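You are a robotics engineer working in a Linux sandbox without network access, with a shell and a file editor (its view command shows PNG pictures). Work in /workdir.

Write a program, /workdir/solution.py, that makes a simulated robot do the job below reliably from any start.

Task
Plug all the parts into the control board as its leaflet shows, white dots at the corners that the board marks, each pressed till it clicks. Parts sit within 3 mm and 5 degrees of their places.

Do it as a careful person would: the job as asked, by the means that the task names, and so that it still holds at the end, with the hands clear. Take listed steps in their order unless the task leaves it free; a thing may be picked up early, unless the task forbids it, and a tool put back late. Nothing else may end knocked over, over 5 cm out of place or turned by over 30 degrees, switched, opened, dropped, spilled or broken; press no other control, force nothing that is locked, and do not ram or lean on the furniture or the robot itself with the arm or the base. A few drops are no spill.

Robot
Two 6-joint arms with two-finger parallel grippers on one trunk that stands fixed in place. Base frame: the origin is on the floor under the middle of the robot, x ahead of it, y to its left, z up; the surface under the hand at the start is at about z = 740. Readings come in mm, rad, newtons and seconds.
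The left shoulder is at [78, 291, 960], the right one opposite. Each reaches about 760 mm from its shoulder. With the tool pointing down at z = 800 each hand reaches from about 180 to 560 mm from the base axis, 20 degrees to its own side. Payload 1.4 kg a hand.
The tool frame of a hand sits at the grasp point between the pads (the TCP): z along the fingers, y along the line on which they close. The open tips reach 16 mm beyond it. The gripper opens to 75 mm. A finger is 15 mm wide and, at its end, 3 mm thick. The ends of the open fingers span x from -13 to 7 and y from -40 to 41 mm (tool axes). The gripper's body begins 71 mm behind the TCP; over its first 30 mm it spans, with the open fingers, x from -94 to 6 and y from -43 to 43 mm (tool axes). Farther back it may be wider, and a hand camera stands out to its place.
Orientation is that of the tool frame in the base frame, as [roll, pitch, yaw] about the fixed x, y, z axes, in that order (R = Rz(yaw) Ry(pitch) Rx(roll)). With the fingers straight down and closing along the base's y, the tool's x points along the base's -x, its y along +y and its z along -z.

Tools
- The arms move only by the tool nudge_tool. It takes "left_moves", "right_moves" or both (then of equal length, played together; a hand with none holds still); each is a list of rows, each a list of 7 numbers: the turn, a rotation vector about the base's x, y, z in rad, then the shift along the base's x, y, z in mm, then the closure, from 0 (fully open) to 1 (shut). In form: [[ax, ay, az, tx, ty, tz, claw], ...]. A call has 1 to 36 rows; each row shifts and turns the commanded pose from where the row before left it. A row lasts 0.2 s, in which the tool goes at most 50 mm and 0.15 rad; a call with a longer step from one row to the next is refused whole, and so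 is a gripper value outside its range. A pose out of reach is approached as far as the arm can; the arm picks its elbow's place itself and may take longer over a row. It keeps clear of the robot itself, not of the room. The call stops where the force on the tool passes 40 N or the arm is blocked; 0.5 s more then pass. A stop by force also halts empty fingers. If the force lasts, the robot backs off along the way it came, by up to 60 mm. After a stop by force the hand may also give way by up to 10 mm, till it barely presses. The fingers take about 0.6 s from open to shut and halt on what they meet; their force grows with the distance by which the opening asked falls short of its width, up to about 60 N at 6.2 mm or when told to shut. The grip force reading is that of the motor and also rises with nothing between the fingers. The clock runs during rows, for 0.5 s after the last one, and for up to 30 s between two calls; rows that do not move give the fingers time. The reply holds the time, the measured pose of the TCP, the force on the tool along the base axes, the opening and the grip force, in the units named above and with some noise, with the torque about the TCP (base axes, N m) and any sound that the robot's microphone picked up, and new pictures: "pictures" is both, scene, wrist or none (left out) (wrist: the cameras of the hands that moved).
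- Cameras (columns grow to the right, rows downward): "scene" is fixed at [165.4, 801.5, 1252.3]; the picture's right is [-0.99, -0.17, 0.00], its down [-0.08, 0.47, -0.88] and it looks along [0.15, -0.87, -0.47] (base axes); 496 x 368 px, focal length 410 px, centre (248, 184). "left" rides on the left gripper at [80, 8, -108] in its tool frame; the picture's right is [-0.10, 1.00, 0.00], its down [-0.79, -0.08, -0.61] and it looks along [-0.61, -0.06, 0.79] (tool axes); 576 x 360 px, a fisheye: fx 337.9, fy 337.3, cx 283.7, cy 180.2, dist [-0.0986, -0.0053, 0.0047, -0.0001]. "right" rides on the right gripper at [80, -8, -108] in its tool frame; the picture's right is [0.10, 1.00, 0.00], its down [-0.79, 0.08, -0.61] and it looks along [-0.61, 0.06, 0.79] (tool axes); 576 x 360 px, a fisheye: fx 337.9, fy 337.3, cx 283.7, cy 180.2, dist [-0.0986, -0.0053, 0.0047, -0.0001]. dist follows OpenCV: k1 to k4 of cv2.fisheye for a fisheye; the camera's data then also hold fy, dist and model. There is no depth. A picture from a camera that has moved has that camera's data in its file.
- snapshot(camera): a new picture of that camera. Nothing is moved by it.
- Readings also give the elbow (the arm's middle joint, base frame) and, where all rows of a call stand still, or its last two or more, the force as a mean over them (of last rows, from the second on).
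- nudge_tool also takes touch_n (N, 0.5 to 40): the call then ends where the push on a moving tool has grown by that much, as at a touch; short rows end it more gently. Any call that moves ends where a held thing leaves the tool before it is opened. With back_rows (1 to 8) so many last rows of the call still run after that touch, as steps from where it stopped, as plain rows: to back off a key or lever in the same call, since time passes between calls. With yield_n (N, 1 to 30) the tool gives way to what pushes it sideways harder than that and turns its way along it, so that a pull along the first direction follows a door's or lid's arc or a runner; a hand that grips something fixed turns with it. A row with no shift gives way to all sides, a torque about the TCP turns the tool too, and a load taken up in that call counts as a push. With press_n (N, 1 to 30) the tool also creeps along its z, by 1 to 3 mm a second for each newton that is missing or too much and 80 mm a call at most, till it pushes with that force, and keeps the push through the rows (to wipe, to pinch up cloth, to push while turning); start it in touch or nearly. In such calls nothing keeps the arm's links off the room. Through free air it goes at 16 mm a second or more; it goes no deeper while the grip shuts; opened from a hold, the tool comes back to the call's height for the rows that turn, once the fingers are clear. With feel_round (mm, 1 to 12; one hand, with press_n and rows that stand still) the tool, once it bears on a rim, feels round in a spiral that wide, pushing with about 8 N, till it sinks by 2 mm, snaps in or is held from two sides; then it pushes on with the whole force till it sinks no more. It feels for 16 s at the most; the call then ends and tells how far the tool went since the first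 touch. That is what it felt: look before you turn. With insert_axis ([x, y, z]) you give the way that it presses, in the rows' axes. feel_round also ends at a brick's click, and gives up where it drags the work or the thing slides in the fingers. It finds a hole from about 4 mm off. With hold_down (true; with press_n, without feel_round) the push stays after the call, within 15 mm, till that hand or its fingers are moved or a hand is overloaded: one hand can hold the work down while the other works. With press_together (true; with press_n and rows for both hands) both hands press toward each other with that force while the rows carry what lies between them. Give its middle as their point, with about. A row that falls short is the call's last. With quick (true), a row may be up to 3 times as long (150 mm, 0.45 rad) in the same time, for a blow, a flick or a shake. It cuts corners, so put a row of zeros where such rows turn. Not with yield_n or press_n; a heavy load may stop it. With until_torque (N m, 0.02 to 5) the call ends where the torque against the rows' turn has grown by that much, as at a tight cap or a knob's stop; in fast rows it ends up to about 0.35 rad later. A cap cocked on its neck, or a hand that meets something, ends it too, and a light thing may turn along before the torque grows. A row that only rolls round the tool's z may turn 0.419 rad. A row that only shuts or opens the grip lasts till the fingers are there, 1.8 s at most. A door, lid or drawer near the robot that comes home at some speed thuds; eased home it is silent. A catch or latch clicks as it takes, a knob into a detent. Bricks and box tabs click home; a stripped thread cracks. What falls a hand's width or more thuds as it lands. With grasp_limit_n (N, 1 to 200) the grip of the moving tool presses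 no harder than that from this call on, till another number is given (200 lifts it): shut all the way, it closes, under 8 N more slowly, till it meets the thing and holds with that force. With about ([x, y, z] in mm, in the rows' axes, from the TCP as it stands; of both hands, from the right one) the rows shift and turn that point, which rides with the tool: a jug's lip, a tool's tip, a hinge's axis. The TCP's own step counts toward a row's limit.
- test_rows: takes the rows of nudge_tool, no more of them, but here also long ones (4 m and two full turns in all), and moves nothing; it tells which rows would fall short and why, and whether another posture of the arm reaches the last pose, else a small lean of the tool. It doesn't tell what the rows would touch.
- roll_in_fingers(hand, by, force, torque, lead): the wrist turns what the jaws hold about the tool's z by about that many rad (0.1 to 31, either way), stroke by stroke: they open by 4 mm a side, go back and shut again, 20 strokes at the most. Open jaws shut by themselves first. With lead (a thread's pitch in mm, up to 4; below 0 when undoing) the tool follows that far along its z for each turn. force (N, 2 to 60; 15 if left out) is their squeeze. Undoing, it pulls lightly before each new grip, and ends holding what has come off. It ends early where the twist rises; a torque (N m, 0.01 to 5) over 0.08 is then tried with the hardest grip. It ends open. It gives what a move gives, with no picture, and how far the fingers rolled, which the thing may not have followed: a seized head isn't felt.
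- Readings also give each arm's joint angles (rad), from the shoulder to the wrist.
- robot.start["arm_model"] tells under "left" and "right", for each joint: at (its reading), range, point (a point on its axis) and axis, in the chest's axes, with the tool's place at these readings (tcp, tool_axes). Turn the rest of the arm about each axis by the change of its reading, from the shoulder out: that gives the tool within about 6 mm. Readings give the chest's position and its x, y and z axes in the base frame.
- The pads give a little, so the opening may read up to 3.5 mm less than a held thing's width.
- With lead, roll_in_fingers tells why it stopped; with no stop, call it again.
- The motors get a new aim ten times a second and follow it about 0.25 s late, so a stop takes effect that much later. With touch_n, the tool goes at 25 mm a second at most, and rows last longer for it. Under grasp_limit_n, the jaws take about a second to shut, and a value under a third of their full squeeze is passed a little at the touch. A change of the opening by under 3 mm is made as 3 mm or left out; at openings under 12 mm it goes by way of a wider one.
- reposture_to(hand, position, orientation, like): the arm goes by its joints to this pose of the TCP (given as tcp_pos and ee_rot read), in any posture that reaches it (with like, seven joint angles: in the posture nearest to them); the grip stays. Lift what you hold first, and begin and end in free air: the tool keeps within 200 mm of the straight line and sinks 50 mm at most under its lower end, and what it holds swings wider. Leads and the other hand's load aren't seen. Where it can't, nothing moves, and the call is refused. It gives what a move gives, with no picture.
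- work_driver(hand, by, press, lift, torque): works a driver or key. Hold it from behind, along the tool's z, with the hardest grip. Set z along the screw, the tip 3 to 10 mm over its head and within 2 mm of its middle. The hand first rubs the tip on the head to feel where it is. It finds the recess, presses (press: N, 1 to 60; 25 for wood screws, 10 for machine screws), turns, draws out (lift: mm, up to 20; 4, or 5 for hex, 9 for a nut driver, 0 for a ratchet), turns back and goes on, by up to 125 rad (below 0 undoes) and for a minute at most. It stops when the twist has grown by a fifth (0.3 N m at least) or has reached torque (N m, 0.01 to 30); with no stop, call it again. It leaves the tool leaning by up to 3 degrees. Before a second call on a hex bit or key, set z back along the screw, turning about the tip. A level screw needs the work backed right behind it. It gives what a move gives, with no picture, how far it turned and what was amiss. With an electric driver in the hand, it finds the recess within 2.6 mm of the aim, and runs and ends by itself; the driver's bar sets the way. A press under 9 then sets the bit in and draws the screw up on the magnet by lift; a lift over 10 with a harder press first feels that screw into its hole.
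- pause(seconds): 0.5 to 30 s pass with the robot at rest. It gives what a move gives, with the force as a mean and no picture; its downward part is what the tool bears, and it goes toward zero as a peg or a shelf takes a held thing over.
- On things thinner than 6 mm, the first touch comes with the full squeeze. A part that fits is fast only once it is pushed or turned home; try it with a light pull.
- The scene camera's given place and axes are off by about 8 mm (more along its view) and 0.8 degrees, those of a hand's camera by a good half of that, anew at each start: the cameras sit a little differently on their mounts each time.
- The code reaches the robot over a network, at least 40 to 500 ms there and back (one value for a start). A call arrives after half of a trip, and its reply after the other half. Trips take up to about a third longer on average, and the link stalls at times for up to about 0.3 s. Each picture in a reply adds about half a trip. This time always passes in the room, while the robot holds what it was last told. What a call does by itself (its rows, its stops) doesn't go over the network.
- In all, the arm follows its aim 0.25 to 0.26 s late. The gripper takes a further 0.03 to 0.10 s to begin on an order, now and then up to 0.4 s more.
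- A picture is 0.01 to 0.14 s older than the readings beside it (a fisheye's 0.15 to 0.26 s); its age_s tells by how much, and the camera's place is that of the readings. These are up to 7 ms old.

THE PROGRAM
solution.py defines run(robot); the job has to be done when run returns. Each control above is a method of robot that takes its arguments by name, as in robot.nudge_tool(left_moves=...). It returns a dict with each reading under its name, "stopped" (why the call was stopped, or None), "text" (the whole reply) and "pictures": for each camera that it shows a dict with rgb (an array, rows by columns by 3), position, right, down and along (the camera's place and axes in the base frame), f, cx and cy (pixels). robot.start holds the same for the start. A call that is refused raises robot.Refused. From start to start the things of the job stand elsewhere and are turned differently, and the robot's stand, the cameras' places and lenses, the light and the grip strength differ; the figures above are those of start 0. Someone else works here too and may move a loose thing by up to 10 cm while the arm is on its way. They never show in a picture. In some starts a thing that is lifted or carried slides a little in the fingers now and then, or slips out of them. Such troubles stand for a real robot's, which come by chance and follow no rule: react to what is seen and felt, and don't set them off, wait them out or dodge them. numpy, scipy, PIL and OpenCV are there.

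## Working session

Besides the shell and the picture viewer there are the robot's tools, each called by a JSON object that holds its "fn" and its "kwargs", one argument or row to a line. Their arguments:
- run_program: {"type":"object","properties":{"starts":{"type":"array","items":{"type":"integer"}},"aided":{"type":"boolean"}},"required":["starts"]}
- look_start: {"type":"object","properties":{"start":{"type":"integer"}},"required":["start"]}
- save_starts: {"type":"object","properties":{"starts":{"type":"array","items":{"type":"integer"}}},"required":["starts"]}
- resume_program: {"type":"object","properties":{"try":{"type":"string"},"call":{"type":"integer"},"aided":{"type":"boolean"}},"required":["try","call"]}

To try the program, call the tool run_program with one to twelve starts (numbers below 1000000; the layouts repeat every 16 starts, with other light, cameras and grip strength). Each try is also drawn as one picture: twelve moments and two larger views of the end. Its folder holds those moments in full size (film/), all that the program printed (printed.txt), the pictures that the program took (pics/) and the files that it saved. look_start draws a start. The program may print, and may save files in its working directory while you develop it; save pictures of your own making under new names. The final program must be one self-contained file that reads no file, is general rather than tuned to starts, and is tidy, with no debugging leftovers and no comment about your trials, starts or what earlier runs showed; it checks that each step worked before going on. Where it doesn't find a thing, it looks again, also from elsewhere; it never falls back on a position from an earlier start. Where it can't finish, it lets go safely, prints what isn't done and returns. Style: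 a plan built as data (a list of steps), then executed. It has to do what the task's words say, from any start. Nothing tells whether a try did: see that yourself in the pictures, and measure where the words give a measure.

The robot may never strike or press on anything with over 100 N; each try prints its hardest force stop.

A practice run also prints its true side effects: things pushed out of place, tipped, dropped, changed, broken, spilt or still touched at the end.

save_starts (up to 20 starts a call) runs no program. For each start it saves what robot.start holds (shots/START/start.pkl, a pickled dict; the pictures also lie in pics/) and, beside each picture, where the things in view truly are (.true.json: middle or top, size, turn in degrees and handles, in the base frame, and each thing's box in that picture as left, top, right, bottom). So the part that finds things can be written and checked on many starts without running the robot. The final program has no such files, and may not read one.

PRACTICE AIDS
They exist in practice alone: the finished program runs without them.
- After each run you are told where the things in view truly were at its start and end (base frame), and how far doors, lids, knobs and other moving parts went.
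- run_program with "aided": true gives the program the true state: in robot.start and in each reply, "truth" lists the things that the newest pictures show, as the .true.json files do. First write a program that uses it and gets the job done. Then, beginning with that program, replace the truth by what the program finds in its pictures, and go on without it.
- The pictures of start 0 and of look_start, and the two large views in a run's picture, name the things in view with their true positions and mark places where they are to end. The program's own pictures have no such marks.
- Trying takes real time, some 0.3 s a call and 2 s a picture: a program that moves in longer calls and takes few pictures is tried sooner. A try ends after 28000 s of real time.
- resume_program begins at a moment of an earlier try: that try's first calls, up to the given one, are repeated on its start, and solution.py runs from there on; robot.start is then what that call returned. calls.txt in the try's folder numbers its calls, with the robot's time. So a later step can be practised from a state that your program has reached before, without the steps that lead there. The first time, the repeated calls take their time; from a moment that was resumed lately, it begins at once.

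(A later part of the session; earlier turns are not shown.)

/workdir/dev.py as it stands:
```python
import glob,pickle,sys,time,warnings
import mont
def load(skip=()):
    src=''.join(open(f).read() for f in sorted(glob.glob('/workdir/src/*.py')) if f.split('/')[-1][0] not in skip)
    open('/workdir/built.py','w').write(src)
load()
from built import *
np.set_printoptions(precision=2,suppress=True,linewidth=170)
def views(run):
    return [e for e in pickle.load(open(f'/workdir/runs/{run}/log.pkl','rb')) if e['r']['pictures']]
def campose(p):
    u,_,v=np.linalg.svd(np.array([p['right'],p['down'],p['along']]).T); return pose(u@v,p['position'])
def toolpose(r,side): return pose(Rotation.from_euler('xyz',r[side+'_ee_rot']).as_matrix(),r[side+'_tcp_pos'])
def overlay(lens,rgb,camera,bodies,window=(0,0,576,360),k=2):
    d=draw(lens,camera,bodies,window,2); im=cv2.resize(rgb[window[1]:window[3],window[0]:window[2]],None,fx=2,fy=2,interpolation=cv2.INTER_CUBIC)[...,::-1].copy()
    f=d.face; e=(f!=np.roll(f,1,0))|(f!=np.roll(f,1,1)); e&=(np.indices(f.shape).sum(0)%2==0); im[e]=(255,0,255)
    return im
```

```bash
cd /workdir; cat src/j_move.py
```

```text
# ---------------------------------------------------------------- moving the parts

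PADS = np.array([0, 0, 8.0])
THUMB = np.array([3.5, 0, FINGER_TIP])
PRESSES = (14, 21, 27, 32, 36)
FLEX = 0.22
TRAIL = 6.0
FEELERS = [(0, 0), (0, 0), (1.3, 0), (-1.3, 0), (0, 1.3), (0, -1.3), (1.8, 1.8), (-1.8, -1.8), (1.8, -1.8), (-1.8, 1.8)]


def rise(hand, height=HOVER):
    hand.glide(shift(z=height) @ hand.tool(), 7, rest=0, touching=True)


def let_go(hand, gap):
    part, hand.load = hand.load, None
    hand.open_to(gap)
    part.frame, part.grip = hand.tool() @ part.grip, None
    rise(hand)


def lift(hand, height=HOVER):
    """Raises the load. One that is stuck is eased down again and left there."""
    start = hand.tool()
    rise(hand, height)
    trace("lifted", height, hand.tool()[2, 3] - start[2, 3], hand.reply[hand.side + "_wrist_force"][2])  # dev
    if hand.tool()[2, 3] - start[2, 3] < height - 14 and hand.reply[hand.side + "_wrist_force"][2] < -3:
        hand.push(hand.joints, hand.load.grip[:3, 3], [0, 1])
        let_go(hand, hand.gap + 8)
        raise Stuck("the part is stuck")


def lower_onto(hand, tool):
    """Lowers the open hand to the pose. False if it does not get close enough to grip."""
    hand.glide(tool, 6)
    for trims_left in range(4, -1, -1):
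        miss = carry(inverse(tool) @ hand.tool(), PADS) - PADS
        trace("down", miss)  # dev
        if (np.abs(miss) < np.array([1.3, 2.5, 1.3]) * (1 if trims_left > 1 else 1.7)).all():
            return True
        if np.linalg.norm(miss) > (10 if trims_left > 3 else 6) or not trims_left:
            return False
        hand.approach(tool, PADS, 2)


def pick(shop, part, transfer, seen):
    """Takes the part, which the view has just shown, and measures how it sits in the fingers."""
    hand, grasp, kind = transfer.hand, transfer.grasp, part.kind
    hand.closure = 1 - grasp.opening / WIDEST
    over = shift(z=HOVER) @ skewed(kind, part.frame, transfer.skew) @ grasp.tool
    shop.travel(hand, hand.within_reach(over), rest=3, pictures="wrist")
    before = part.frame
    colours, edges = shop.measure(part, [shop.view(hand, part), seen], (2, 0.7), 1)
    trace("hover", colours, edges, twist_between(before, part.frame) / np.repeat([DEG, 1], 3))  # dev
    keep("hover", hand, shop)  # dev
    if edges < (0.33 if colours > 0 else 0.45):
        raise Trouble("the part is no longer there")
    if mismatch(kind, before, part.frame)[1] > 9:
        raise Trouble("the part does not lie as it seemed to")
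    stages = [skewed(kind, part.frame, transfer.skew * share) for share in (1, 0.6, 0.3, 0)]
    aim = stages[0] @ grasp.tool
    if not lower_onto(hand, aim):
        raise Trouble("the fingers did not get round the part")
    hand.open_to(0, 4, pictures="wrist")
    trace("closed", hand.gap, grasp.width)  # dev
    fits = [grasp.width - 4 < hand.gap < np.ptp(carry(stage, kind.corners) @ aim[:3, 1]) + 1.5 for stage in stages]
    if not any(fits):
        keep("missed", hand, shop)  # dev
        hand.open_to(grasp.opening + 4)
        raise Trouble("the fingers did not grip the part as planned")
    centred = stages[fits.index(True)] @ shift(*kind.middle)

    def squeezed():
        planned = inverse(aim) @ centred
        offset = twist_between(planned, inverse(hand.tool()) @ centred)
        return moved(planned, offset * (0, 1, 0, 1, 0, 1)) @ shift(*-kind.middle)

    part.grip = hand.first_grip = squeezed()
    hand.load, hand.held_gap = part, hand.gap if fits[0] else grasp.width - 1
    view, tool, unsure, bodies = shop.view(hand), hand.tool(), 0.7 + abs(transfer.skew) / 12, shop.bodies()
    frames = [tool @ squeezed()]
    frames.append(refine(kind, frames[0], [view], bodies, doubt((0.3, 0.3, 1), (unsure, unsure, 0.08)), 5))
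    expected, measured = (agreement(kind, frame, view, bodies) for frame in frames)
    believed = measured > 0.5 and (mismatch(kind, *frames)[0] < 3 * unsure or measured > expected + 0.2)
    part.frame = frames[int(believed)]
    part.grip = hand.first_grip = inverse(tool) @ part.frame
    trace("held", believed, expected, measured, twist_between(*[frame @ shift(*kind.middle) for frame in frames]) / np.repeat([DEG, 1], 3))  # dev
    keep("held", hand, shop)  # dev
    lift(hand)
    shop.map_terrain()
    if not fits[0]:
        raise Trouble("the part is held by its corners")


def slips(tool, centre):
    """Twists about a held part's middle for its usual slips: round the pads, up or down, and across."""
    closing = tool[:3, 1]
    across = np.cross(closing, (0, 0, 1)) / np.linalg.norm(closing[:2])
    return np.array([np.r_[closing, np.cross(closing, centre - carry(tool, PADS))] * 6 * DEG,
                     np.r_[0, 0, 0, 2.5 * np.cross(across, closing)], np.r_[0, 0, 0, 0.5 * across]])


def check_grip(shop, hand):
    """Measures from the newest picture how the load sits in the fingers. False if it has slid far or does not show well."""
    if hand.gap < hand.held_gap - 3:
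        raise Trouble("the part slipped out of the fingers")
    part, kind, view, bodies = hand.load, hand.load.kind, shop.view(hand), shop.bodies()
    expected = hand.tool() @ part.grip
    firm = refine(kind, expected, [view], bodies, doubt(0.4, 0.12), 3)
    ways, matcher = slips(hand.tool(), kind.centre(firm)), Matcher(kind, [view], kind.centre(firm))
    frames = [firm, refine(kind, firm, [view], bodies, doubt(0.4, 0.5), 4)]
    frames += [refine(kind, start, [view], bodies, ways.T @ ways + doubt(0.4, 0.15), 7)
               for start in (expected, matcher.slide(firm, 4.5 * ways) if matcher.views else firm)]
    edges = np.array([agreement(kind, frame, view, bodies) for frame in frames])
    frames.append(skewed(kind, firm, 180, firm[:3, 2]))
    flaws = blemishes(kind, frames, [view], bodies)
    best = (edges - flaws[:4] / 200 - (0, 0.15, 0.35, 0.4)).argmax()
    trace("grip", best, edges, flaws.round(), hand.gap - hand.held_gap, (twist_between(expected @ shift(*kind.middle), frames[best] @ shift(*kind.middle)) / np.repeat([DEG, 1], 3)).round(1))  # dev
    keep("grip", hand, shop, frames)  # dev
    if flaws[4] < 0.8 * flaws[:4].min() - 15:
        flip = inverse(firm) @ frames[4]
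        part.grip, part.frame, hand.first_grip = part.grip @ flip, part.frame @ flip, hand.first_grip @ flip
        return False
    part.grip = inverse(hand.tool()) @ frames[best]
    return edges[best] > 0.4 and np.less(mismatch(kind, frames[best], expected), (2.5, 7)).all()


def bring(shop, hand, tool):
    """Carries the load till the hand has that pose, and checks how it is held."""
    shop.travel(hand, hand.within_reach(tool), rest=3, pictures="wrist")
    return check_grip(shop, hand)


def holding_costs(shop, hand, tools):
    """For each pose, how hard it is for the hand, with its fingers as they are, to reach it and to find room there."""
    gaps = np.full(len(tools), hand.gap)
    return shop.terrain.risk(tools, gaps, gaps) + joint_cost(hand, tools)


def can_hold(shop, hand, tool):
    return holding_costs(shop, hand, tool[None])[0] < np.inf


def put_down(shop, hand, target, gap):
    """Sets the load down at the pose; if it has slid far in the fingers, as near to that as the hand can come."""
    part, kind = hand.load, hand.load.kind
    tool = target @ inverse(hand.first_grip)
    if bring(shop, hand, shift(z=24) @ tool) and can_hold(shop, hand, shift(z=1.5) @ target @ inverse(part.grip)):
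        tool = target @ inverse(part.grip)
    lowest = [carry(frame, kind.corners)[:, 2].min() for frame in (target, tool @ part.grip)]
    hand.glide(shift(z=max(lowest[0] - lowest[1], -3) - 2.5) @ tool, 5, touching=True)
    trace("put", twist_between(target, hand.tool() @ part.grip) / np.repeat([DEG, 1], 3))  # dev
    let_go(hand, gap)
    flat = laid_flat(kind, part.frame, 3)
    part.frame = part.frame if flat is None else flat


def press_home(hand, point, depth):
    """Presses ever harder till the part clicks, but hard only if its depth in the socket shows it in; then eases off."""
    load = 0
    for force in PRESSES:
        if not hand.can_push(point, force):
            trace("NOROOM", force)  # dev
            break
        load = force * hand.push(hand.joints, point, [force - 4, force])
        trace("pressed", force, depth(), hand.clicked, hand.reply[hand.side + "_wrist_force"])  # dev
        if hand.clicked or force > PRESSES[0] and depth() - FLEX * load < 3:
            break
    hand.push(hand.joints, point, [load / 2, 0])


def insert(shop, hand, seat, mouth):
    """Feels for the socket with the load and presses it home. False if it has not clicked.

    A part that sinks in for the second time without a click is left standing there.
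    """
    part = hand.load

    def over(x=0.0, y=0.0, z=0.0):
        return shop.board @ shift(x, y, z) @ seat

    def tool(*place):
        return over(*place) @ inverse(part.grip)

    def depth():
        return seat[2, 3] + mouth - (hand.tool() @ part.grip)[2, 3]

    def offset():  # dev
        return twist_between(over(), hand.tool() @ part.grip) / np.repeat([DEG, 1], 3)  # dev

    def arrive(x, y):
        held = bring(shop, hand, tool(x, y, mouth + 15))
        if held and shop.board_fit(hand) < 0.55:
            shop.find_board(hand)
            held = bring(shop, hand, tool(x, y, mouth + 15))
        return held and can_hold(shop, hand, tool(0, 0, 2.5))

    jams = 0
    for x, y in FEELERS:
        if not arrive(x, y):
            break
        plug = part.grip[:3, 3]
        hand.glide(tool(x, y, mouth + 3), 4)
        for _ in range(3):
            if np.linalg.norm((hand.tool() @ part.grip - over(x, y))[:2, 3]) > 1.2:
                hand.approach(tool(x, y, mouth + 2.5), plug, 2)
        trace("above", (x, y), offset())  # dev
        hand.approach(tool(x, y, mouth - 6), plug, 4, touching=True)
        trace("entered", offset())  # dev
        hand.push(hand.within_reach(tool(x, y, mouth - max(depth(), 3))), plug, [3, 5])
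        trace("leaned", offset())  # dev
        if depth() > -3 and not hand.clicked:
            press_home(hand, plug, depth)
        trace("after", offset())  # dev
        jams += depth() > 4
        if hand.clicked or jams > 1:
            let_go(hand, hand.gap + 7)
            break
        lift(hand, 22)
    return hand.clicked


def stands_in(shop, part, seat):
    return np.less(mismatch(part.kind, part.frame, shop.board @ seat.frame), (seat.mouth - 1, 20)).all()


def prod(shop, part, seat):
    """Presses a part that stands in its socket home with the shut fingertips."""
    points, shut, pitches = part.kind.points, np.zeros(len(ATTITUDES)), ATTITUDES[:, 1]
    top = seat.frame @ shift(z=points[np.hypot(*points.T[:2]) < 3.5, 2].max())
    tools = shift(*(shop.board @ top)[:3, 3]) @ ATTITUDE_POSES @ shift(*-THUMB)
    risks = Terrain(shop.obstacles(part)).risk(tools, shut, shut) + np.where(pitches < 0, np.inf, pitches / 25)
    costs = np.array([risks + joint_cost(hand, tools) + command_cost(hand, tools, shut, THUMB, FIRM) for hand in shop.hands])
    part.prods += 1
    if costs.min() == np.inf:
        return
    hand, tool = shop.hands[costs.min(1).argmin()], tools[costs.min(0).argmin()]
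    trace("PROD", part.kind.name, hand.side, ATTITUDES[costs.min(0).argmin()], costs.min())  # dev
    hand.closure, hand.clicked = 1.0, False
    shop.travel(hand, hand.within_reach(shift(z=HOVER) @ tool), rest=3, pictures="wrist")
    shop.look(hand)
    keep("prod", hand, shop)  # dev
    hand.glide(shift(z=10) @ tool, 6)
    hand.approach(shift(z=8) @ tool, THUMB, 2)
    hand.approach(tool, THUMB, 4, touching=True)
    hand.push(hand.joints, THUMB, [3, 5])
    trace("prodding", carry(hand.tool(), THUMB) - carry(tool, THUMB))  # dev
    if carry(hand.tool(), THUMB)[2] > carry(tool, THUMB)[2] - 5 and not hand.clicked:
        press_home(hand, THUMB, lambda: np.inf)
    trace("prodded", carry(hand.tool(), THUMB) - carry(tool, THUMB))  # dev
    rise(hand)
    part.seat = seat.frame if hand.clicked else None


def safe_place(shop, hand):
    """A pose for the load on a free spot of the mat, as it lay before but for its yaw; else the one that it had."""
    part, yaws = hand.load, np.arange(-180, 180, 20)
    frames = [part.kind.resting(spin("z", yaw) @ pose(part.frame[:3, :3]), *spot, 0)
              for spot in shop.terrain.free_spots(25, 8) for yaw in yaws]
    tools = np.array([part.frame] + frames) @ inverse(hand.first_grip)
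    costs = holding_costs(shop, hand, tools) + np.abs(hand.calibration.true_joints(tools)[:, 3:]).sum(1) / 3
    return frames[costs[1:].argmin()] if costs[1:].min(initial=np.inf) < costs[0] + 3 else part.frame


def recover(shop, hand):
    """After trouble: notes where a lost load fell, sets down one that is still held, and gets the hand up."""
    part = hand.load
    if part and hand.gap < hand.held_gap - 3:
        part.frame, part.grip, hand.load = hand.tool() @ part.grip, None, None
        part.frame[2, 3] -= part.centre()[2] - 8
        part.searches = 0
    if hand.load:
        lift(hand)
        put_down(shop, hand, safe_place(shop, hand), hand.gap + 12)
    else:
        rise(hand)


def rake(shop, part):
    """Draws a far part nearer with the shut fingers. False if there is no way to."""
    found = strokes(shop.hands, Terrain(shop.obstacles(part)), carry(part.frame, part.kind.points))
    stroke = min(found, key=lambda stroke: stroke.cost, default=None)
    if not stroke or distance_out(shop.nearest_hand(part.centre()), part.centre()) < 560:
        return False
    hand, hand.closure = stroke.hand, 1.0
    trace("RAKE", part.kind.name, hand.side, part.centre(), stroke.way, stroke.cost, hand.readings(stroke.tool) / DEG, carry(stroke.tool, RAKE))  # dev
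    shop.travel(hand, hand.within_reach(shift(z=HOVER) @ stroke.tool), rest=3, pictures="wrist")
    shop.look(hand)
    keep("rake", hand, shop)  # dev
    hand.glide(shift(z=12) @ stroke.tool, 6)
    hand.approach(stroke.tool, RAKE, 3, touching=True)
    trace("raking", carry(hand.tool(), RAKE) - carry(stroke.tool, RAKE))  # dev
    end = shift(*stroke.way * (1 + TRAIL / np.linalg.norm(stroke.way))) @ stroke.tool
    hand.command([hand.pushing(joints, RAKE, 0) for joints in hand.line(end, 4)], 2)
    trace("raked", carry(hand.tool(), RAKE) - carry(stroke.tool, RAKE) - stroke.way, hand.reply[hand.side + "_wrist_force"])  # dev
    part.frame = shift(*(carry(hand.tool(), RAKE) - carry(stroke.tool, RAKE))[:2]) @ part.frame
    part.searches, part.strokes = 0, part.strokes + 1
    rise(hand)
    if not shop.inspect(hand, part):
        shop.search(part)
    return True


def move(shop, part, plan, seat=None):
    """Looks at a part and makes the first transfer of a plan for it, unless it is better raked in or prodded home."""
    transfer = plan(part)
    looker = transfer.hand if transfer else shop.nearest_hand(part.centre())
    seen = shop.inspect(looker, part)
    if seat and part.prods < len(part.flops) and stands_in(shop, part, seat):
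        return prod(shop, part, seat)
    transfer = seen and plan(part)
    bearable = AWKWARD + 2.5 * (part.centre()[0] > MAT[0][1]) + part.strokes - len(part.flops)
    if seen and (not transfer or transfer.pick_cost > bearable) and rake(shop, part):
        return
    if not transfer:
        if not (seen and make_room(shop, part)):
            shop.search(part)
        return
    hand, goal = transfer.hand, inverse(shop.board) @ transfer.target
    hand.clicked = False
    pitch = lambda frame: -np.arcsin((frame @ transfer.grasp.tool)[2, 0]) / DEG  # dev
    trace("PLAN", part.kind.name, hand.side, transfer.final, transfer.cost, "xyz"[np.abs(transfer.grasp.tool[:3, 1]).argmax()], pitch(part.frame), pitch(transfer.target), transfer.skew, transfer.grasp.tool[:3, 3], part.centre())  # dev
    try:
        pick(shop, part, transfer, seen)
        part.searches = 0
        if not transfer.final:
            part.stood.append(transfer.target[2, :3])
            put_down(shop, hand, transfer.target, max(transfer.grasp.width + 12, transfer.grasp.opening))
        elif insert(shop, hand, goal, seat.mouth):
            part.seat = goal
        else:
            raise Trouble("the part did not click home")
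    except Trouble as trouble:
        latched = isinstance(trouble, Stuck) and (hand.clicked or part.prods and not hand.popped)
        if latched and seat and apart(part.frame, shop.board @ seat.frame)[0] < 18:
            part.seat = seat.frame
        part.flops.append(transfer)
        recover(shop, hand)


def make_room(shop, part):
    """Sets aside a loose part that lies near this one. False if there is none that can be moved."""
    for other in sorted(shop.loose(), key=lambda other: apart(other.frame, part.frame)[0]):
        plan = planner(shop, SEATS[dict(LEAFLET)[other.kind.name]], [])
        if other is not part and len(other.stood) < 2 and apart(other.frame, part.frame)[0] < 100 and plan(other):
            trace("ROOM", other.kind.name)  # dev
            move(shop, other, plan)
            return True
    return False


def planner(shop, seat, future=None):
    """Gives a function that plans a part's next transfer toward the seat.

    Given a list of bodies that will be on the board later, it plans one to a stop that these leave within reach.
    """
    def plan(part):
        now = Terrain(shop.obstacles(part))
        route = Route(part, shop.hands, Terrain(shop.obstacles(part) + future) if future else now)
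        goals = [shop.board @ seat.frame @ spin("z", angle) for angle in part.kind.turns]
        return route.first_transfer(Route(part, shop.hands, now).picks(), goals, part.flops, future is None)

    return plan


def persist(action, done, tries):
    """Repeats an action till it is done, whatever trouble it meets."""
    for _ in range(tries):
        if done():
            break
        with contextlib.suppress(Trouble):
            action()
    return done()


def plug(shop, name, label):
    """Plugs in a part of that kind; of two, one that is on the board already, or else the one with the easier way."""
    seat, parts = SEATS[label], [part for part in shop.parts if part.kind.name == name and part.seat is None]
    plan = planner(shop, seat)

    def effort(part):
        transfer = plan(part)
        return -ground_height(*part.centre()[:2]).clip(0), transfer.cost if transfer else np.inf

    def advance():
        for hand in shop.hands:
            if hand.load:
                recover(shop, hand)
        known = [part for part in parts if part.frame is not None]
        if known:
            move(shop, min(known, key=effort) if known[1:] else known[0], plan, seat)
        else:
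            shop.search(parts[0])

    def filled():
        return any(apart(part.seat, seat.frame)[0] < 5 for part in shop.seated())

    if not persist(advance, filled, 12):
        raise Trouble("the part is not in yet")
    if any(hand.popped for hand in shop.hands):
        review(shop, LEAFLET[:LEAFLET.index((name, label)) + 1])


def review(shop, entries):
    """Looks the board over, and plugs in again whichever of these entries of the leaflet has come out."""
    for hand in shop.hands:
        hand.popped = False
    strays = shop.strays()
    for part in strays:
        trace("STRAY", part.kind.name)  # dev
        part.frame, part.seat = shop.board @ part.seat, None
    for name, label in entries:
        plug(shop, name, label)
    if strays:
        raise Trouble("a part had come out again")


def fetch_far_parts(shop):
    """Brings forward, while the board is bare, the parts that would be hard to reach across it in their turn."""
    kinds = {part.kind.name: part.kind for part in shop.parts}
    for part in sorted(shop.loose(), key=lambda part: distance_out(shop.nearest_hand(part.centre()), part.centre())):
        turn_number = max(k for k, (name, _) in enumerate(LEAFLET) if name == part.kind.name)
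        future = [(kinds[name].shape, shop.board @ SEATS[label].frame) for name, label in LEAFLET[:turn_number]]

        def easy():
            return (part.frame is None or part.centre()[0] < 60
                    or Route(part, shop.hands, Terrain(shop.obstacles(part) + future)).picks()[0].min() < AWKWARD)

        plan = planner(shop, SEATS[LEAFLET[turn_number][1]], future)
        persist(lambda: move(shop, part, plan), easy, 9)
```

```bash
cd /workdir; ls runs/045_start102/keep | grep -E "^04[4-9]|^050"; python3 show.py 045_start102 0444 0445 0450 0453 0454 0457 -w 60
```

```text
0444_inspect.pkl
0445_hover.pkl
0450_missed.pkl
0453_inspect.pkl
0454_hover.pkl
0457_missed.pkl
0460_inspect.pkl
0461_hover.pkl
0464_missed.pkl
0467_inspect.pkl
0468_hover.pkl
0470_missed.pkl
0473_inspect.pkl
0474_hover.pkl
0479_missed.pkl
0482_inspect.pkl
0483_hover.pkl
0486_missed.pkl
0489_inspect.pkl
0490_hover.pkl
0495_missed.pkl
0498_inspect.pkl
0499_hover.pkl
0504_held.pkl
0506_grip.pkl
```

View /workdir/v/a.png

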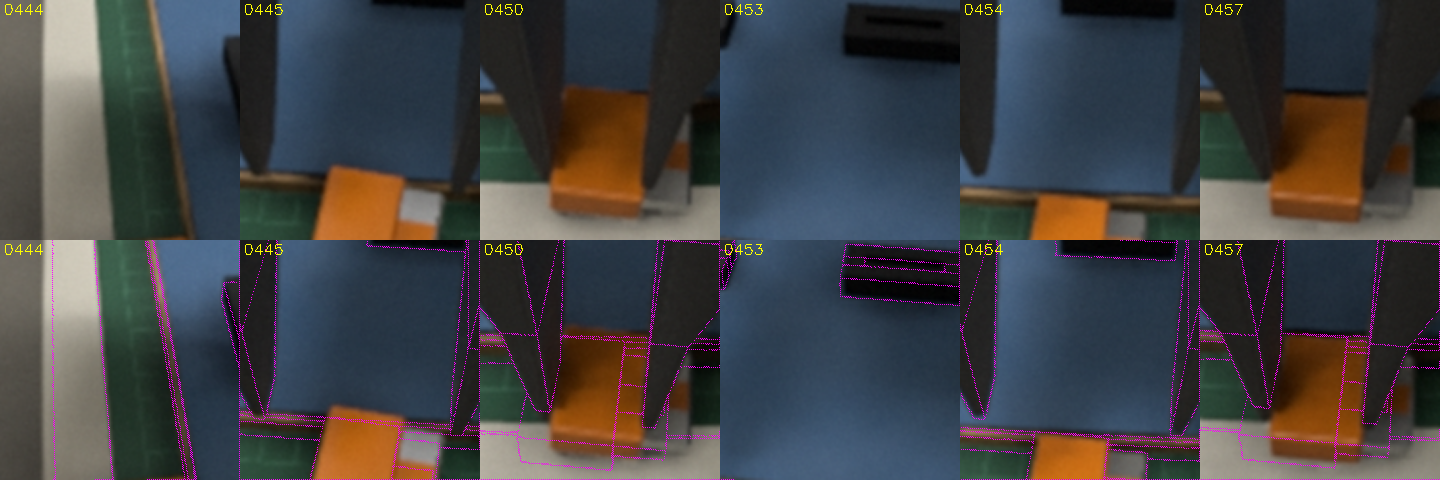

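```bash
cd /workdir; cat src/h_plan.py
```

```text
# ---------------------------------------------------------------- what the hand must keep clear of

CLUTTER = Shape([("void", (-183, 102), (327, 560), (TABLE, 24)), cylinder("void", -120, 385, 52, 0, 42),
                 cylinder("void", -20, 390, 28, 0, 68), cylinder("void", -20, 490, 48, 0, 120),
                 cylinder("void", -125, 485, 28, 0, 78), ("void", (-160, 95), (-560, -338), (TABLE, 35)),
                 ("void", (150, 330), (-560, -318), (TABLE, 60)), ("void", (175, 330), (335, 560), (TABLE, 50))])
TRUNK = Shape([("void", (-200, 164), (-470, 470), (0, 856)), cylinder("void", 60, 300, 110, 0, 1000),
               cylinder("void", 60, -300, 110, 0, 1000)])


def leaflet(loose):
    """Steps that enclose the leaning leaflet wherever it stands; it is behind every loose part."""
    solids = []
    for y in range(-260, 330, 30):
        foot = max([175] + [x + 28 for x, beside, _ in loose if abs(beside - y - 15) < 65])
        solids += [("void", (foot + z / 2, 400), (y, y + 30), (0, z + 20)) for z in range(0, 260, 20)]
    return Shape(solids)


def hand_points():
    """Rows of x, y, z in the tool frame, the shares of the shut and open gap to add to y, and 1 if far from the tips."""
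    rows = []
    for z in (*np.arange(FINGER_TIP, -14, -3.5), *np.arange(-18, -60, -6)):
        edge, pad, back = (np.interp(-z, -FINGER_SECTIONS[:, 0], column) for column in FINGER_SECTIONS.T[1:])
        for x, sign in itertools.product(np.linspace(FINGER_FRONT, edge, 4 if z == FINGER_TIP else 2), (0.5, -0.5)):
            rows += [(x, 2 * sign * back, z, 0, sign, z < -37), (x, sign, z, sign, 0, z < -37)]
    body = [(x, y, z) for x in (-94, 7) for y in range(-44, 45, 11) for z in (-62, -85)]
    camera = [(x, y, z) for y in (-18, 0, 18)
              for x, z in ((76, -107), (90, -96), (105, -112), (102, -124), (81, -140), (50, -115), (20, -120))]
    wrist = [(86 * np.cos(angle) - 44, 86 * np.sin(angle), -155) for angle in np.arange(-150, 151, 30) * DEG + np.pi]
    return np.array(rows + [(*point, 0, 0, 1) for point in body + camera + wrist], np.float32)


HAND = hand_points()
FAR = HAND[:, 5] > 0


def hand_at(tools, shut, opened):
    """The hand's points for a stack of tool poses and gaps, as x, y and z arrays."""
    tools = np.asarray(tools, np.float32)
    spread = np.float32(np.multiply.outer(shut, HAND[:, 3]) + np.multiply.outer(opened, HAND[:, 4]))
    return np.moveaxis(tools[:, :3, :3] @ HAND[:, :3].T + tools[:, :3, 3:] + tools[:, :3, 1:2] * spread[..., None, :], 1, 0)


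def height_risk(tight, wide):
    """The cost of the hand's points being so high over the tight and the wide height maps."""
    terms = ((tight[:, ~FAR], (0.4, 2.5), 1.0, np.inf), (wide[:, ~FAR], (-3, 1.5), 1.0, 1.0),
             (tight[:, FAR], (2, 10), 1.5, np.inf), (wide[:, FAR], (-5, 6), 1.0, 1.0))
    return sum(np.interp(heights.min(1), span, (cost, 0), left=beyond) for heights, span, cost, beyond in terms)


class Terrain:
    """Height maps in tenths of a mm, grown sideways by a tight and a wide margin, for the tips and for the rest."""

    MARGINS, LOW, SIZE = (1.5, 4, 5, 12), np.array([-520, -620]), (940, 1240)

    def __init__(self, bodies):
        self.maps = np.full((len(self.MARGINS), *self.SIZE), TABLE * 10, np.int16)
        solids = [points for shape, frame in bodies for points in carry(frame, shape.lattice)]
        for points in sorted(solids, key=lambda points: points[:, 2].max()):
            outline = cv2.convexHull(np.int32((points[:, :2] - self.LOW)[:, ::-1] * 16).copy())
            for heights, margin in zip(self.maps, self.MARGINS):
                cv2.fillConvexPoly(heights, outline, int(points[:, 2].max() * 10), shift=4)
                cv2.polylines(heights, [outline], True, int(points[:, 2].max() * 10), int(2 * margin) - 1, shift=4)

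    def height(self, level, x, y):
        row, column = (np.clip(k - (low - 0.5), 0, size - 1).astype(np.int32)
                       for k, low, size in zip((x, y), np.float32(self.LOW), self.SIZE))
        return self.maps.ravel()[(level * self.SIZE[0] + row) * self.SIZE[1] + column] * np.float32(0.1)

    def risk(self, tools, shut, opened):
        x, y, z = hand_at(tools, shut, opened)
        return height_risk(z - self.height(2 * FAR, x, y), z - self.height(2 * FAR + 1, x, y))

    def headroom(self, tools, gap, load):
        """For each pose, the least height over the widest map of the hand and of the points that it holds."""
        x, y, z = np.concatenate([hand_at(tools, gap, gap),
                                  np.moveaxis(tools[:, :3, :3] @ load.T + tools[:, :3, 3:], 1, 0)], -1)
        return (z - self.height(3, x, y)).min(1)

    def free_spots(self, radius, count):
        """Level places on the mat with so much room round them, spread out and chiefly near the robot."""
        busy = np.uint8(np.abs(self.maps[0]) > 5)
        room = cv2.distanceTransform(1 - busy, cv2.DIST_L2, 3)[::5, ::5]
        places = np.argwhere(room > radius) * 5 + self.LOW
        merit = np.minimum(room[room > radius], radius + 25) - 0.05 * np.abs(places - (-120, 0)) @ (2, 1)
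        merit[(np.abs(places - (-10, 0)) > (145, 275)).any(1)] = -np.inf
        spots = []
        while len(spots) < count and len(merit) and merit.max() > -np.inf:
            spots.append(places[merit.argmax()])
            merit[np.linalg.norm(places - spots[-1], axis=1) < 45] = -np.inf
        return spots


# ---------------------------------------------------------------- ways to hold a part

Grasps = namedtuple("Grasps", "tool width opening cost lever")
FINGER_SLOPE = np.array([-29.1, 22.7]) / np.hypot(29.1, 22.7)


def grasps_across(kind, axis):
    """For each direction of the fingers, all sound grasps that close along one axis of the part."""
    across = np.delete(np.eye(3), axis, 0)
    cells = np.stack(np.meshgrid(*[np.arange(low + 0.5, high) for low, high in
                                   zip(across @ kind.low, across @ kind.high)]), -1).reshape(-1, 2) @ across
    inside = np.delete((cells[:, None] >= kind.shape.low) & (cells[:, None] <= kind.shape.high), axis, 2).all(2)
    cells, inside = cells[inside.any(1)], inside[inside.any(1)]
    faces = [np.where(inside, ends[:, axis], -99).max(1).astype(np.float32)
             for ends in (kind.shape.high, -kind.shape.low)]
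    offsets = np.stack(np.meshgrid(np.arange(-9, 13.6, 1.5), np.arange(-15, 9.1, 1.5)), -1).reshape(-1, 2)
    for sign, angle in itertools.product((1, -1), np.arange(0, 360, 5) * DEG):
        closing, along = sign * np.eye(3)[axis], np.array([np.cos(angle), np.sin(angle)]) @ across
        axes = np.stack([np.cross(closing, along), closing, along], 1)
        origins = kind.middle + (offsets - (0, 4)) @ axes[:, ::2].T
        x, z = (np.float32(cells @ axes[:, k] - (origins @ axes[:, k])[:, None]) for k in (0, 2))
        outside = np.maximum(np.maximum(x - FINGER_FRONT, z - FINGER_TIP),
                             (x + 5.3) * np.float32(FINGER_SLOPE[0]) + (z - FINGER_TIP) * np.float32(FINGER_SLOPE[1]))
        ends = [np.where(outside < 2.2, face, -99).max(1) for face in faces]
        contact = (outside < -0.3) & (faces[0] > ends[0][:, None] - 1.1) & (faces[1] > ends[1][:, None] - 1.1)
        area = contact.sum(1)
        sound = area > 24
        if not sound.any():
            continue
        centres = contact[sound] @ cells / area[sound, None]
        tools = np.tile(pose(axes), (sound.sum(), 1, 1))
        tools[:, :3, 3] = origins[sound]
        tools[:, axis, 3] = centres[:, axis] = (ends[0] - ends[1])[sound] / 2
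        opening = 2 * np.maximum(kind.high[axis] - tools[:, axis, 3], tools[:, axis, 3] - kind.low[axis]) + 9
        cost = 45 / area[sound] + 0.04 * np.linalg.norm(centres - kind.middle, axis=1) + 0.6 * (axis == 2)
        yield Grasps(tools, (ends[0] + ends[1])[sound], opening, cost, np.linalg.norm(centres[:, :2], axis=1))


@functools.cache
def grasps_for(kind, lean):
    """Of each direction, the grasps that are best while the tips stay over one or two floors of the part.

    lean is empty or, for a part that leans on something, the row of its pose that gives heights.
    """
    floors = [(rest[2, :3], (kind.corners @ rest[2, :3]).min() + step) for rest in RESTS.values() for step in (0, RIM + 0.5)]
    floors += [(np.array(lean[:3]), level - lean[3]) for level in (TABLE, TABLE / 2, 0, RIM / 2, RIM) if lean]
    chosen = []
    for axis in range(3):
        for grasps in grasps_across(kind, axis):
            tips = grasps.tool[:, :3, :3] @ np.array([(FINGER_FRONT, 0, FINGER_TIP), (-5.3, 0, FINGER_TIP)]).T
            tips += grasps.tool[:, :3, 3:]
            risks = [np.interp((up @ tips).min(1) - level, (0.4, 2.5), (1, 0), left=np.inf) for up, level in floors
                     if up @ grasps.tool[0, :3, 2] < -0.5]
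            totals = [grasps.cost + a + b for a, b in itertools.combinations_with_replacement(risks, 2)]
            best = sorted({total.argmin() for total in totals if total.min() < np.inf})
            chosen.append([column[best] for column in grasps])
    return Grasps(*map(np.concatenate, zip(*chosen)))


# ---------------------------------------------------------------- planning the way of one part

Transfer = namedtuple("Transfer", "hand grasp skew target final cost pick_cost")
HOVER = 35.0
REGRASP = 3.0
AWKWARD = 2.0
FIRM = 23
TOP_HEAVY = {"driver": RESTS["left"]}
SKEWS = (0, 8, -8, 16, -16, 24, -24, 32, -32, 40, -40)


def joint_cost(hand, tools):
    joints = hand.calibration.true_joints(tools) - hand.calibration.state[Calibration.OFFSET]
    return (np.interp(slack(joints), (0.05, 0.2), (1, 0), left=np.inf)
            + np.interp(joints[..., 2], (0.45, STRETCHED, 0.9), (4, 0.8, 0)))


def command_cost(hand, tools, gaps, points, force):
    """The cost of the commands that press with the force at these poses, by how near to being refused they come."""
    joints = hand.calibration.true_joints(tools)
    joints += (deflection(hand.side, joints, points, force) if force else 0) - hand.calibration.state[Calibration.OFFSET]
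    x, _, z = hand_at(chain(hand.side, joints)[-1], gaps, gaps)
    room = np.maximum(x - TRUNK.high[0, 0], z - TRUNK.high[0, 2] - 15)[:, HAND[:, 2] > -150].min(1)
    return np.interp(room, (3, 13), (1, 0), left=np.inf) + np.where(slack(joints) > 0.03, 0, np.inf)


class Route:
    """Finds the cheapest chain of grasps and stops on the mat that takes a part to its socket."""

    def __init__(self, part, hands, terrain):
        self.kind, self.frame, self.stood, self.hands, self.terrain = part.kind, part.frame, part.stood, hands, terrain
        self.leaning = laid_flat(part.kind, part.frame) is None
        self.grasps = grasps_for(part.kind, tuple(part.frame[2].round(2)) * self.leaning)

    def reach(self, frames):
        """Rough costs of holding a part at poses with a common up side: a row each, by hand and grasp."""
        grasps, costs = self.grasps, np.full((len(frames), len(self.hands), len(self.grasps.cost)), np.inf, np.float32)
        tools = frames[0] @ grasps.tool
        steep = np.flatnonzero((tools[:, 2, 2] < -0.5) & (np.abs(tools[:, 2, 1]) < 0.65))
        if len(frames) > 1:
            heights = hand_at(tools[steep], grasps.width[steep], grasps.opening[steep])[2]
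            risks = height_risk(heights, heights)
            steep, risks = steep[risks < np.inf], risks[risks < np.inf]
        for k, hand in enumerate(self.hands):
            for first in range(0, len(frames), 12):
                costs[first:first + 12, k, steep] = (joint_cost(hand, frames[first:first + 12, None] @ grasps.tool[steep])
                                                     + (risks if len(frames) > 1 else 0))
        return costs.reshape(len(frames), -1)

    def holds(self, frame, opening, force=0):
        """Exact costs of holding a part at one pose and pressing it down with the force, by hand and grasp."""
        costs = self.reach(frame[None]).reshape(len(self.hands), -1)
        usable = np.flatnonzero(costs.min(0) < np.inf)
        tools = frame @ self.grasps.tool[usable]
        costs[:, usable] += self.terrain.risk(tools, self.grasps.width[usable], opening[usable])
        for row, hand in zip(costs, self.hands):
            usable = np.flatnonzero(row < np.inf)
            tools, plugs = frame @ self.grasps.tool[usable], np.linalg.inv(self.grasps.tool[usable])[:, :3, 3]
            row[usable] += (0.3 * joint_cost(hand, shift(z=HOVER) @ tools)
                            + command_cost(hand, tools, opening[usable], plugs, force))
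        return costs.ravel()

    def stops(self, faces):
        """Poses in which the part can be put down on the mat, what each costs, and their rough costs of holding.

        A part that leans may also be put down as it is, to tip onto a face by itself. A face costs more each time.
        """
        kind, poses, costs, table = self.kind, [], [], []
        spots = self.terrain.free_spots(np.linalg.norm(kind.high - kind.low) / 2 + 3, 12)
        lean = pose(self.frame[:3, :3])
        for rest in [RESTS[face] for face in faces] + [lean] * self.leaning if spots else ():
            frames = np.array([kind.resting(spin("z", yaw) @ rest, *spot, 0) for spot in spots for yaw in range(0, 360, 15)])
            base = carry(frames[0], kind.points)
            base = base[base[:, 2] < 1.2]
            stance = min(cv2.minAreaRect(np.float32(base[:, :2]))[1]) + 2.6
            wobble = 2.5 if rest is lean else 4 * np.clip(kind.centre(frames[0])[2] / stance - 1, 0, 2) ** 2
            wobble += 3 * (rest is TOP_HEAVY.get(kind.name)) + 1.5 * sum(rest[2, :3] @ up > 0.97 for up in self.stood)
            poses += list(frames)
            costs += [REGRASP + wobble] * len(frames)
            table.append(self.reach(frames))
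        return poses, np.float32(costs), np.concatenate(table) if table else np.zeros((0, 0), np.float32)

    def picks(self):
        """By hand and grasp: the cost of picking the part up, the turn that the fingers give it, and their opening.

        They turn it only where no grasp as it lies is an easy one.
        """
        costs, openings = [], []
        for skew in SKEWS:
            turned = skewed(self.kind, self.frame, skew)
            tools = turned @ self.grasps.tool
            across = ((carry(self.frame, self.kind.corners) - tools[:, None, :3, 3]) @ tools[:, :3, 1:2])[..., 0]
            openings.append(np.maximum(2 * np.abs(across).max(1) + 7, self.grasps.opening))
            costs.append(self.holds(turned, openings[-1]) + (1.5 + abs(skew) / 10) * (skew != 0))
            if np.min(costs) < 1.5:
                break
        best, each = np.argmin(costs, 0), np.arange(len(costs[0]))
        return np.min(costs, 0), np.array(SKEWS)[best], np.tile(openings, len(self.hands))[best, each]

    def first_transfer(self, picks, goals, flops, direct):
        """The first transfer of the best chain from one of the picks to one of the goals, or None.

        Grasps like those of the transfers that flopped cost more. Unless it may be direct, the chain has a stop.
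        """
        grasps, count = self.grasps, len(self.grasps.cost)
        own = np.float32([grasps.cost + sum(2.0 * (flop.hand is hand) * (grasps.tool[:, :3, 2] @ flop.grasp.tool[:3, 2] > 0.96)
                                            * (grasps.tool[:, :3, 1] @ flop.grasp.tool[:3, 1] > 0.9) for flop in flops)
                          for hand in self.hands]).ravel()
        start, skews, openings = picks
        pressing = 0.12 * grasps.lever + 1.2 * (1 + grasps.tool[:, 2, 2]) + grasps.cost
        endings = np.array([self.holds(goal, grasps.width + 4, FIRM) for goal in goals]) + np.tile(pressing, len(self.hands))
        finish = np.float32(endings.min(0) + own)
        best = (start + finish).argmin()
        total, target = start[best] + finish[best] if direct else np.inf, None
        for faces in (("upright", "back"), ("upright", "back", "front", "left", "right")):
            if total > (finish.min() + start.min() + REGRASP + 0.5 if len(faces) == 2 else 22):
                total, best, target = min((total, best, target), self.with_stops(start, finish, own, faces),
                                          key=lambda option: option[0])
        if total == np.inf:
            return None
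        grasp = Grasps(*(column[best % count] for column in grasps))._replace(opening=openings[best])
        return Transfer(self.hands[best // count], grasp, skews[best],
                        goals[endings[:, best].argmin()] if target is None else target, target is None, total, start[best])

    def with_stops(self, start, finish, own, faces):
        """Cost, first grasp and first stop of the best chain with up to three stops."""
        poses, costs, table = self.stops(faces)
        used = np.flatnonzero(table.min(0, initial=np.inf) < np.inf)
        table, exact = table[:, used], set()
        while len(used):
            chains, holding = [], finish[used]
            for _ in range(3):
                onward = table + holding
                regrasps = onward.argmin(1)
                placing = table + (onward.min(1) + costs)[:, None]
                chains.append((regrasps, placing.argmin(0), placing.min(0) + own[used]))
                holding = chains[-1][2]
            totals = start[used] + [chain[2] for chain in chains]
            depth, first = np.unravel_index(totals.argmin(), totals.shape)
            if totals.min() == np.inf:
                break
            stops, grasp = [], first
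            for regrasps, places, _ in chains[depth::-1]:
                stops.append(places[grasp])
                grasp = regrasps[stops[-1]]
            if exact.issuperset(stops):
                return totals.min(), used[first], poses[stops[0]]
            for stop in {near for stop in stops for near in range(stop // 6 * 6, stop // 6 * 6 + 6)} - exact:
                table[stop] = self.holds(poses[stop], self.grasps.opening)[used]
                exact.add(stop)
        return np.inf, 0, None


# ---------------------------------------------------------------- raking in a part that lies too far out

Stroke = namedtuple("Stroke", "hand tool way cost")
RAKE = np.array([-2, 0, FINGER_TIP])
RAKINGS = np.array(list(itertools.product(range(-30, 31, 15), range(20, 56, 5), (-90, -60, 0, 60, 90))))
RAKING_POSES = np.array([attitude(yaw, pitch) @ spin("z", roll) @ shift(*-RAKE) for yaw, pitch, roll in RAKINGS])


def distance_out(hand, places):
    return np.linalg.norm((places - hand.calibration.shoulder())[..., :2], axis=-1)


def strokes(hands, terrain, points):
    """Strokes of the shut fingers that draw a thing with these surface points nearer, by its far upper edge.

    A thing behind the mat does not climb it, but is squared up against its edge.
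    """
    lengths, centre, shut = np.arange(5, 61, 5), points.mean(0), np.zeros(len(RAKINGS))
    for bearing in range(-100, 101, 10):
        outward = spin("z", bearing)[:3, 0]
        centres = centre - lengths[:, None] * outward
        x, y, _ = np.moveaxis(centres[:, None] + 0.75 * (points - centre), -1, 0)
        gains = np.subtract(*(np.min([distance_out(hand, places) for hand in hands], 0) for places in (centre, centres)))
        level = ground_height(*centres.T[:2]) <= ground_height(*centre[:2])
        free = np.logical_and.accumulate((terrain.height(0, x, y) < 1).all(1) & level) & (gains > 8)
        if not free.any():
            continue
        merits = np.where(free, gains / 10 - 3 * (np.abs(terrain.height(3, x, y)) > 1).mean(1), -np.inf)
        way = -lengths[merits.argmax()] * outward
        depth, height = (points - centre) @ outward, points[:, 2]
        edge = (depth + 1.5 * height).argmax()
        place = centre + (depth[edge] + 8) * outward
        place[2] = max(height[edge] - 6, ground_height(*place[:2]) + 4.5)
        tools = shift(*place) @ spin("z", bearing) @ RAKING_POSES
        ends = [shift(*way * share) @ tools for share in (0, 0.5, 1)]
        risks = np.max([terrain.risk(end, shut, shut) for end in ends], 0)
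        for hand in hands:
            costs = (2 * risks + joint_cost(hand, ends[0]) + joint_cost(hand, ends[2]) - merits.max()
                     + np.abs(RAKINGS[:, 0]) / 30 + 0.5 * (1 - np.abs(RAKINGS[:, 2]) / 90))
            if costs.min() < np.inf:
                yield Stroke(hand, tools[costs.argmin()], way, costs.min())
```

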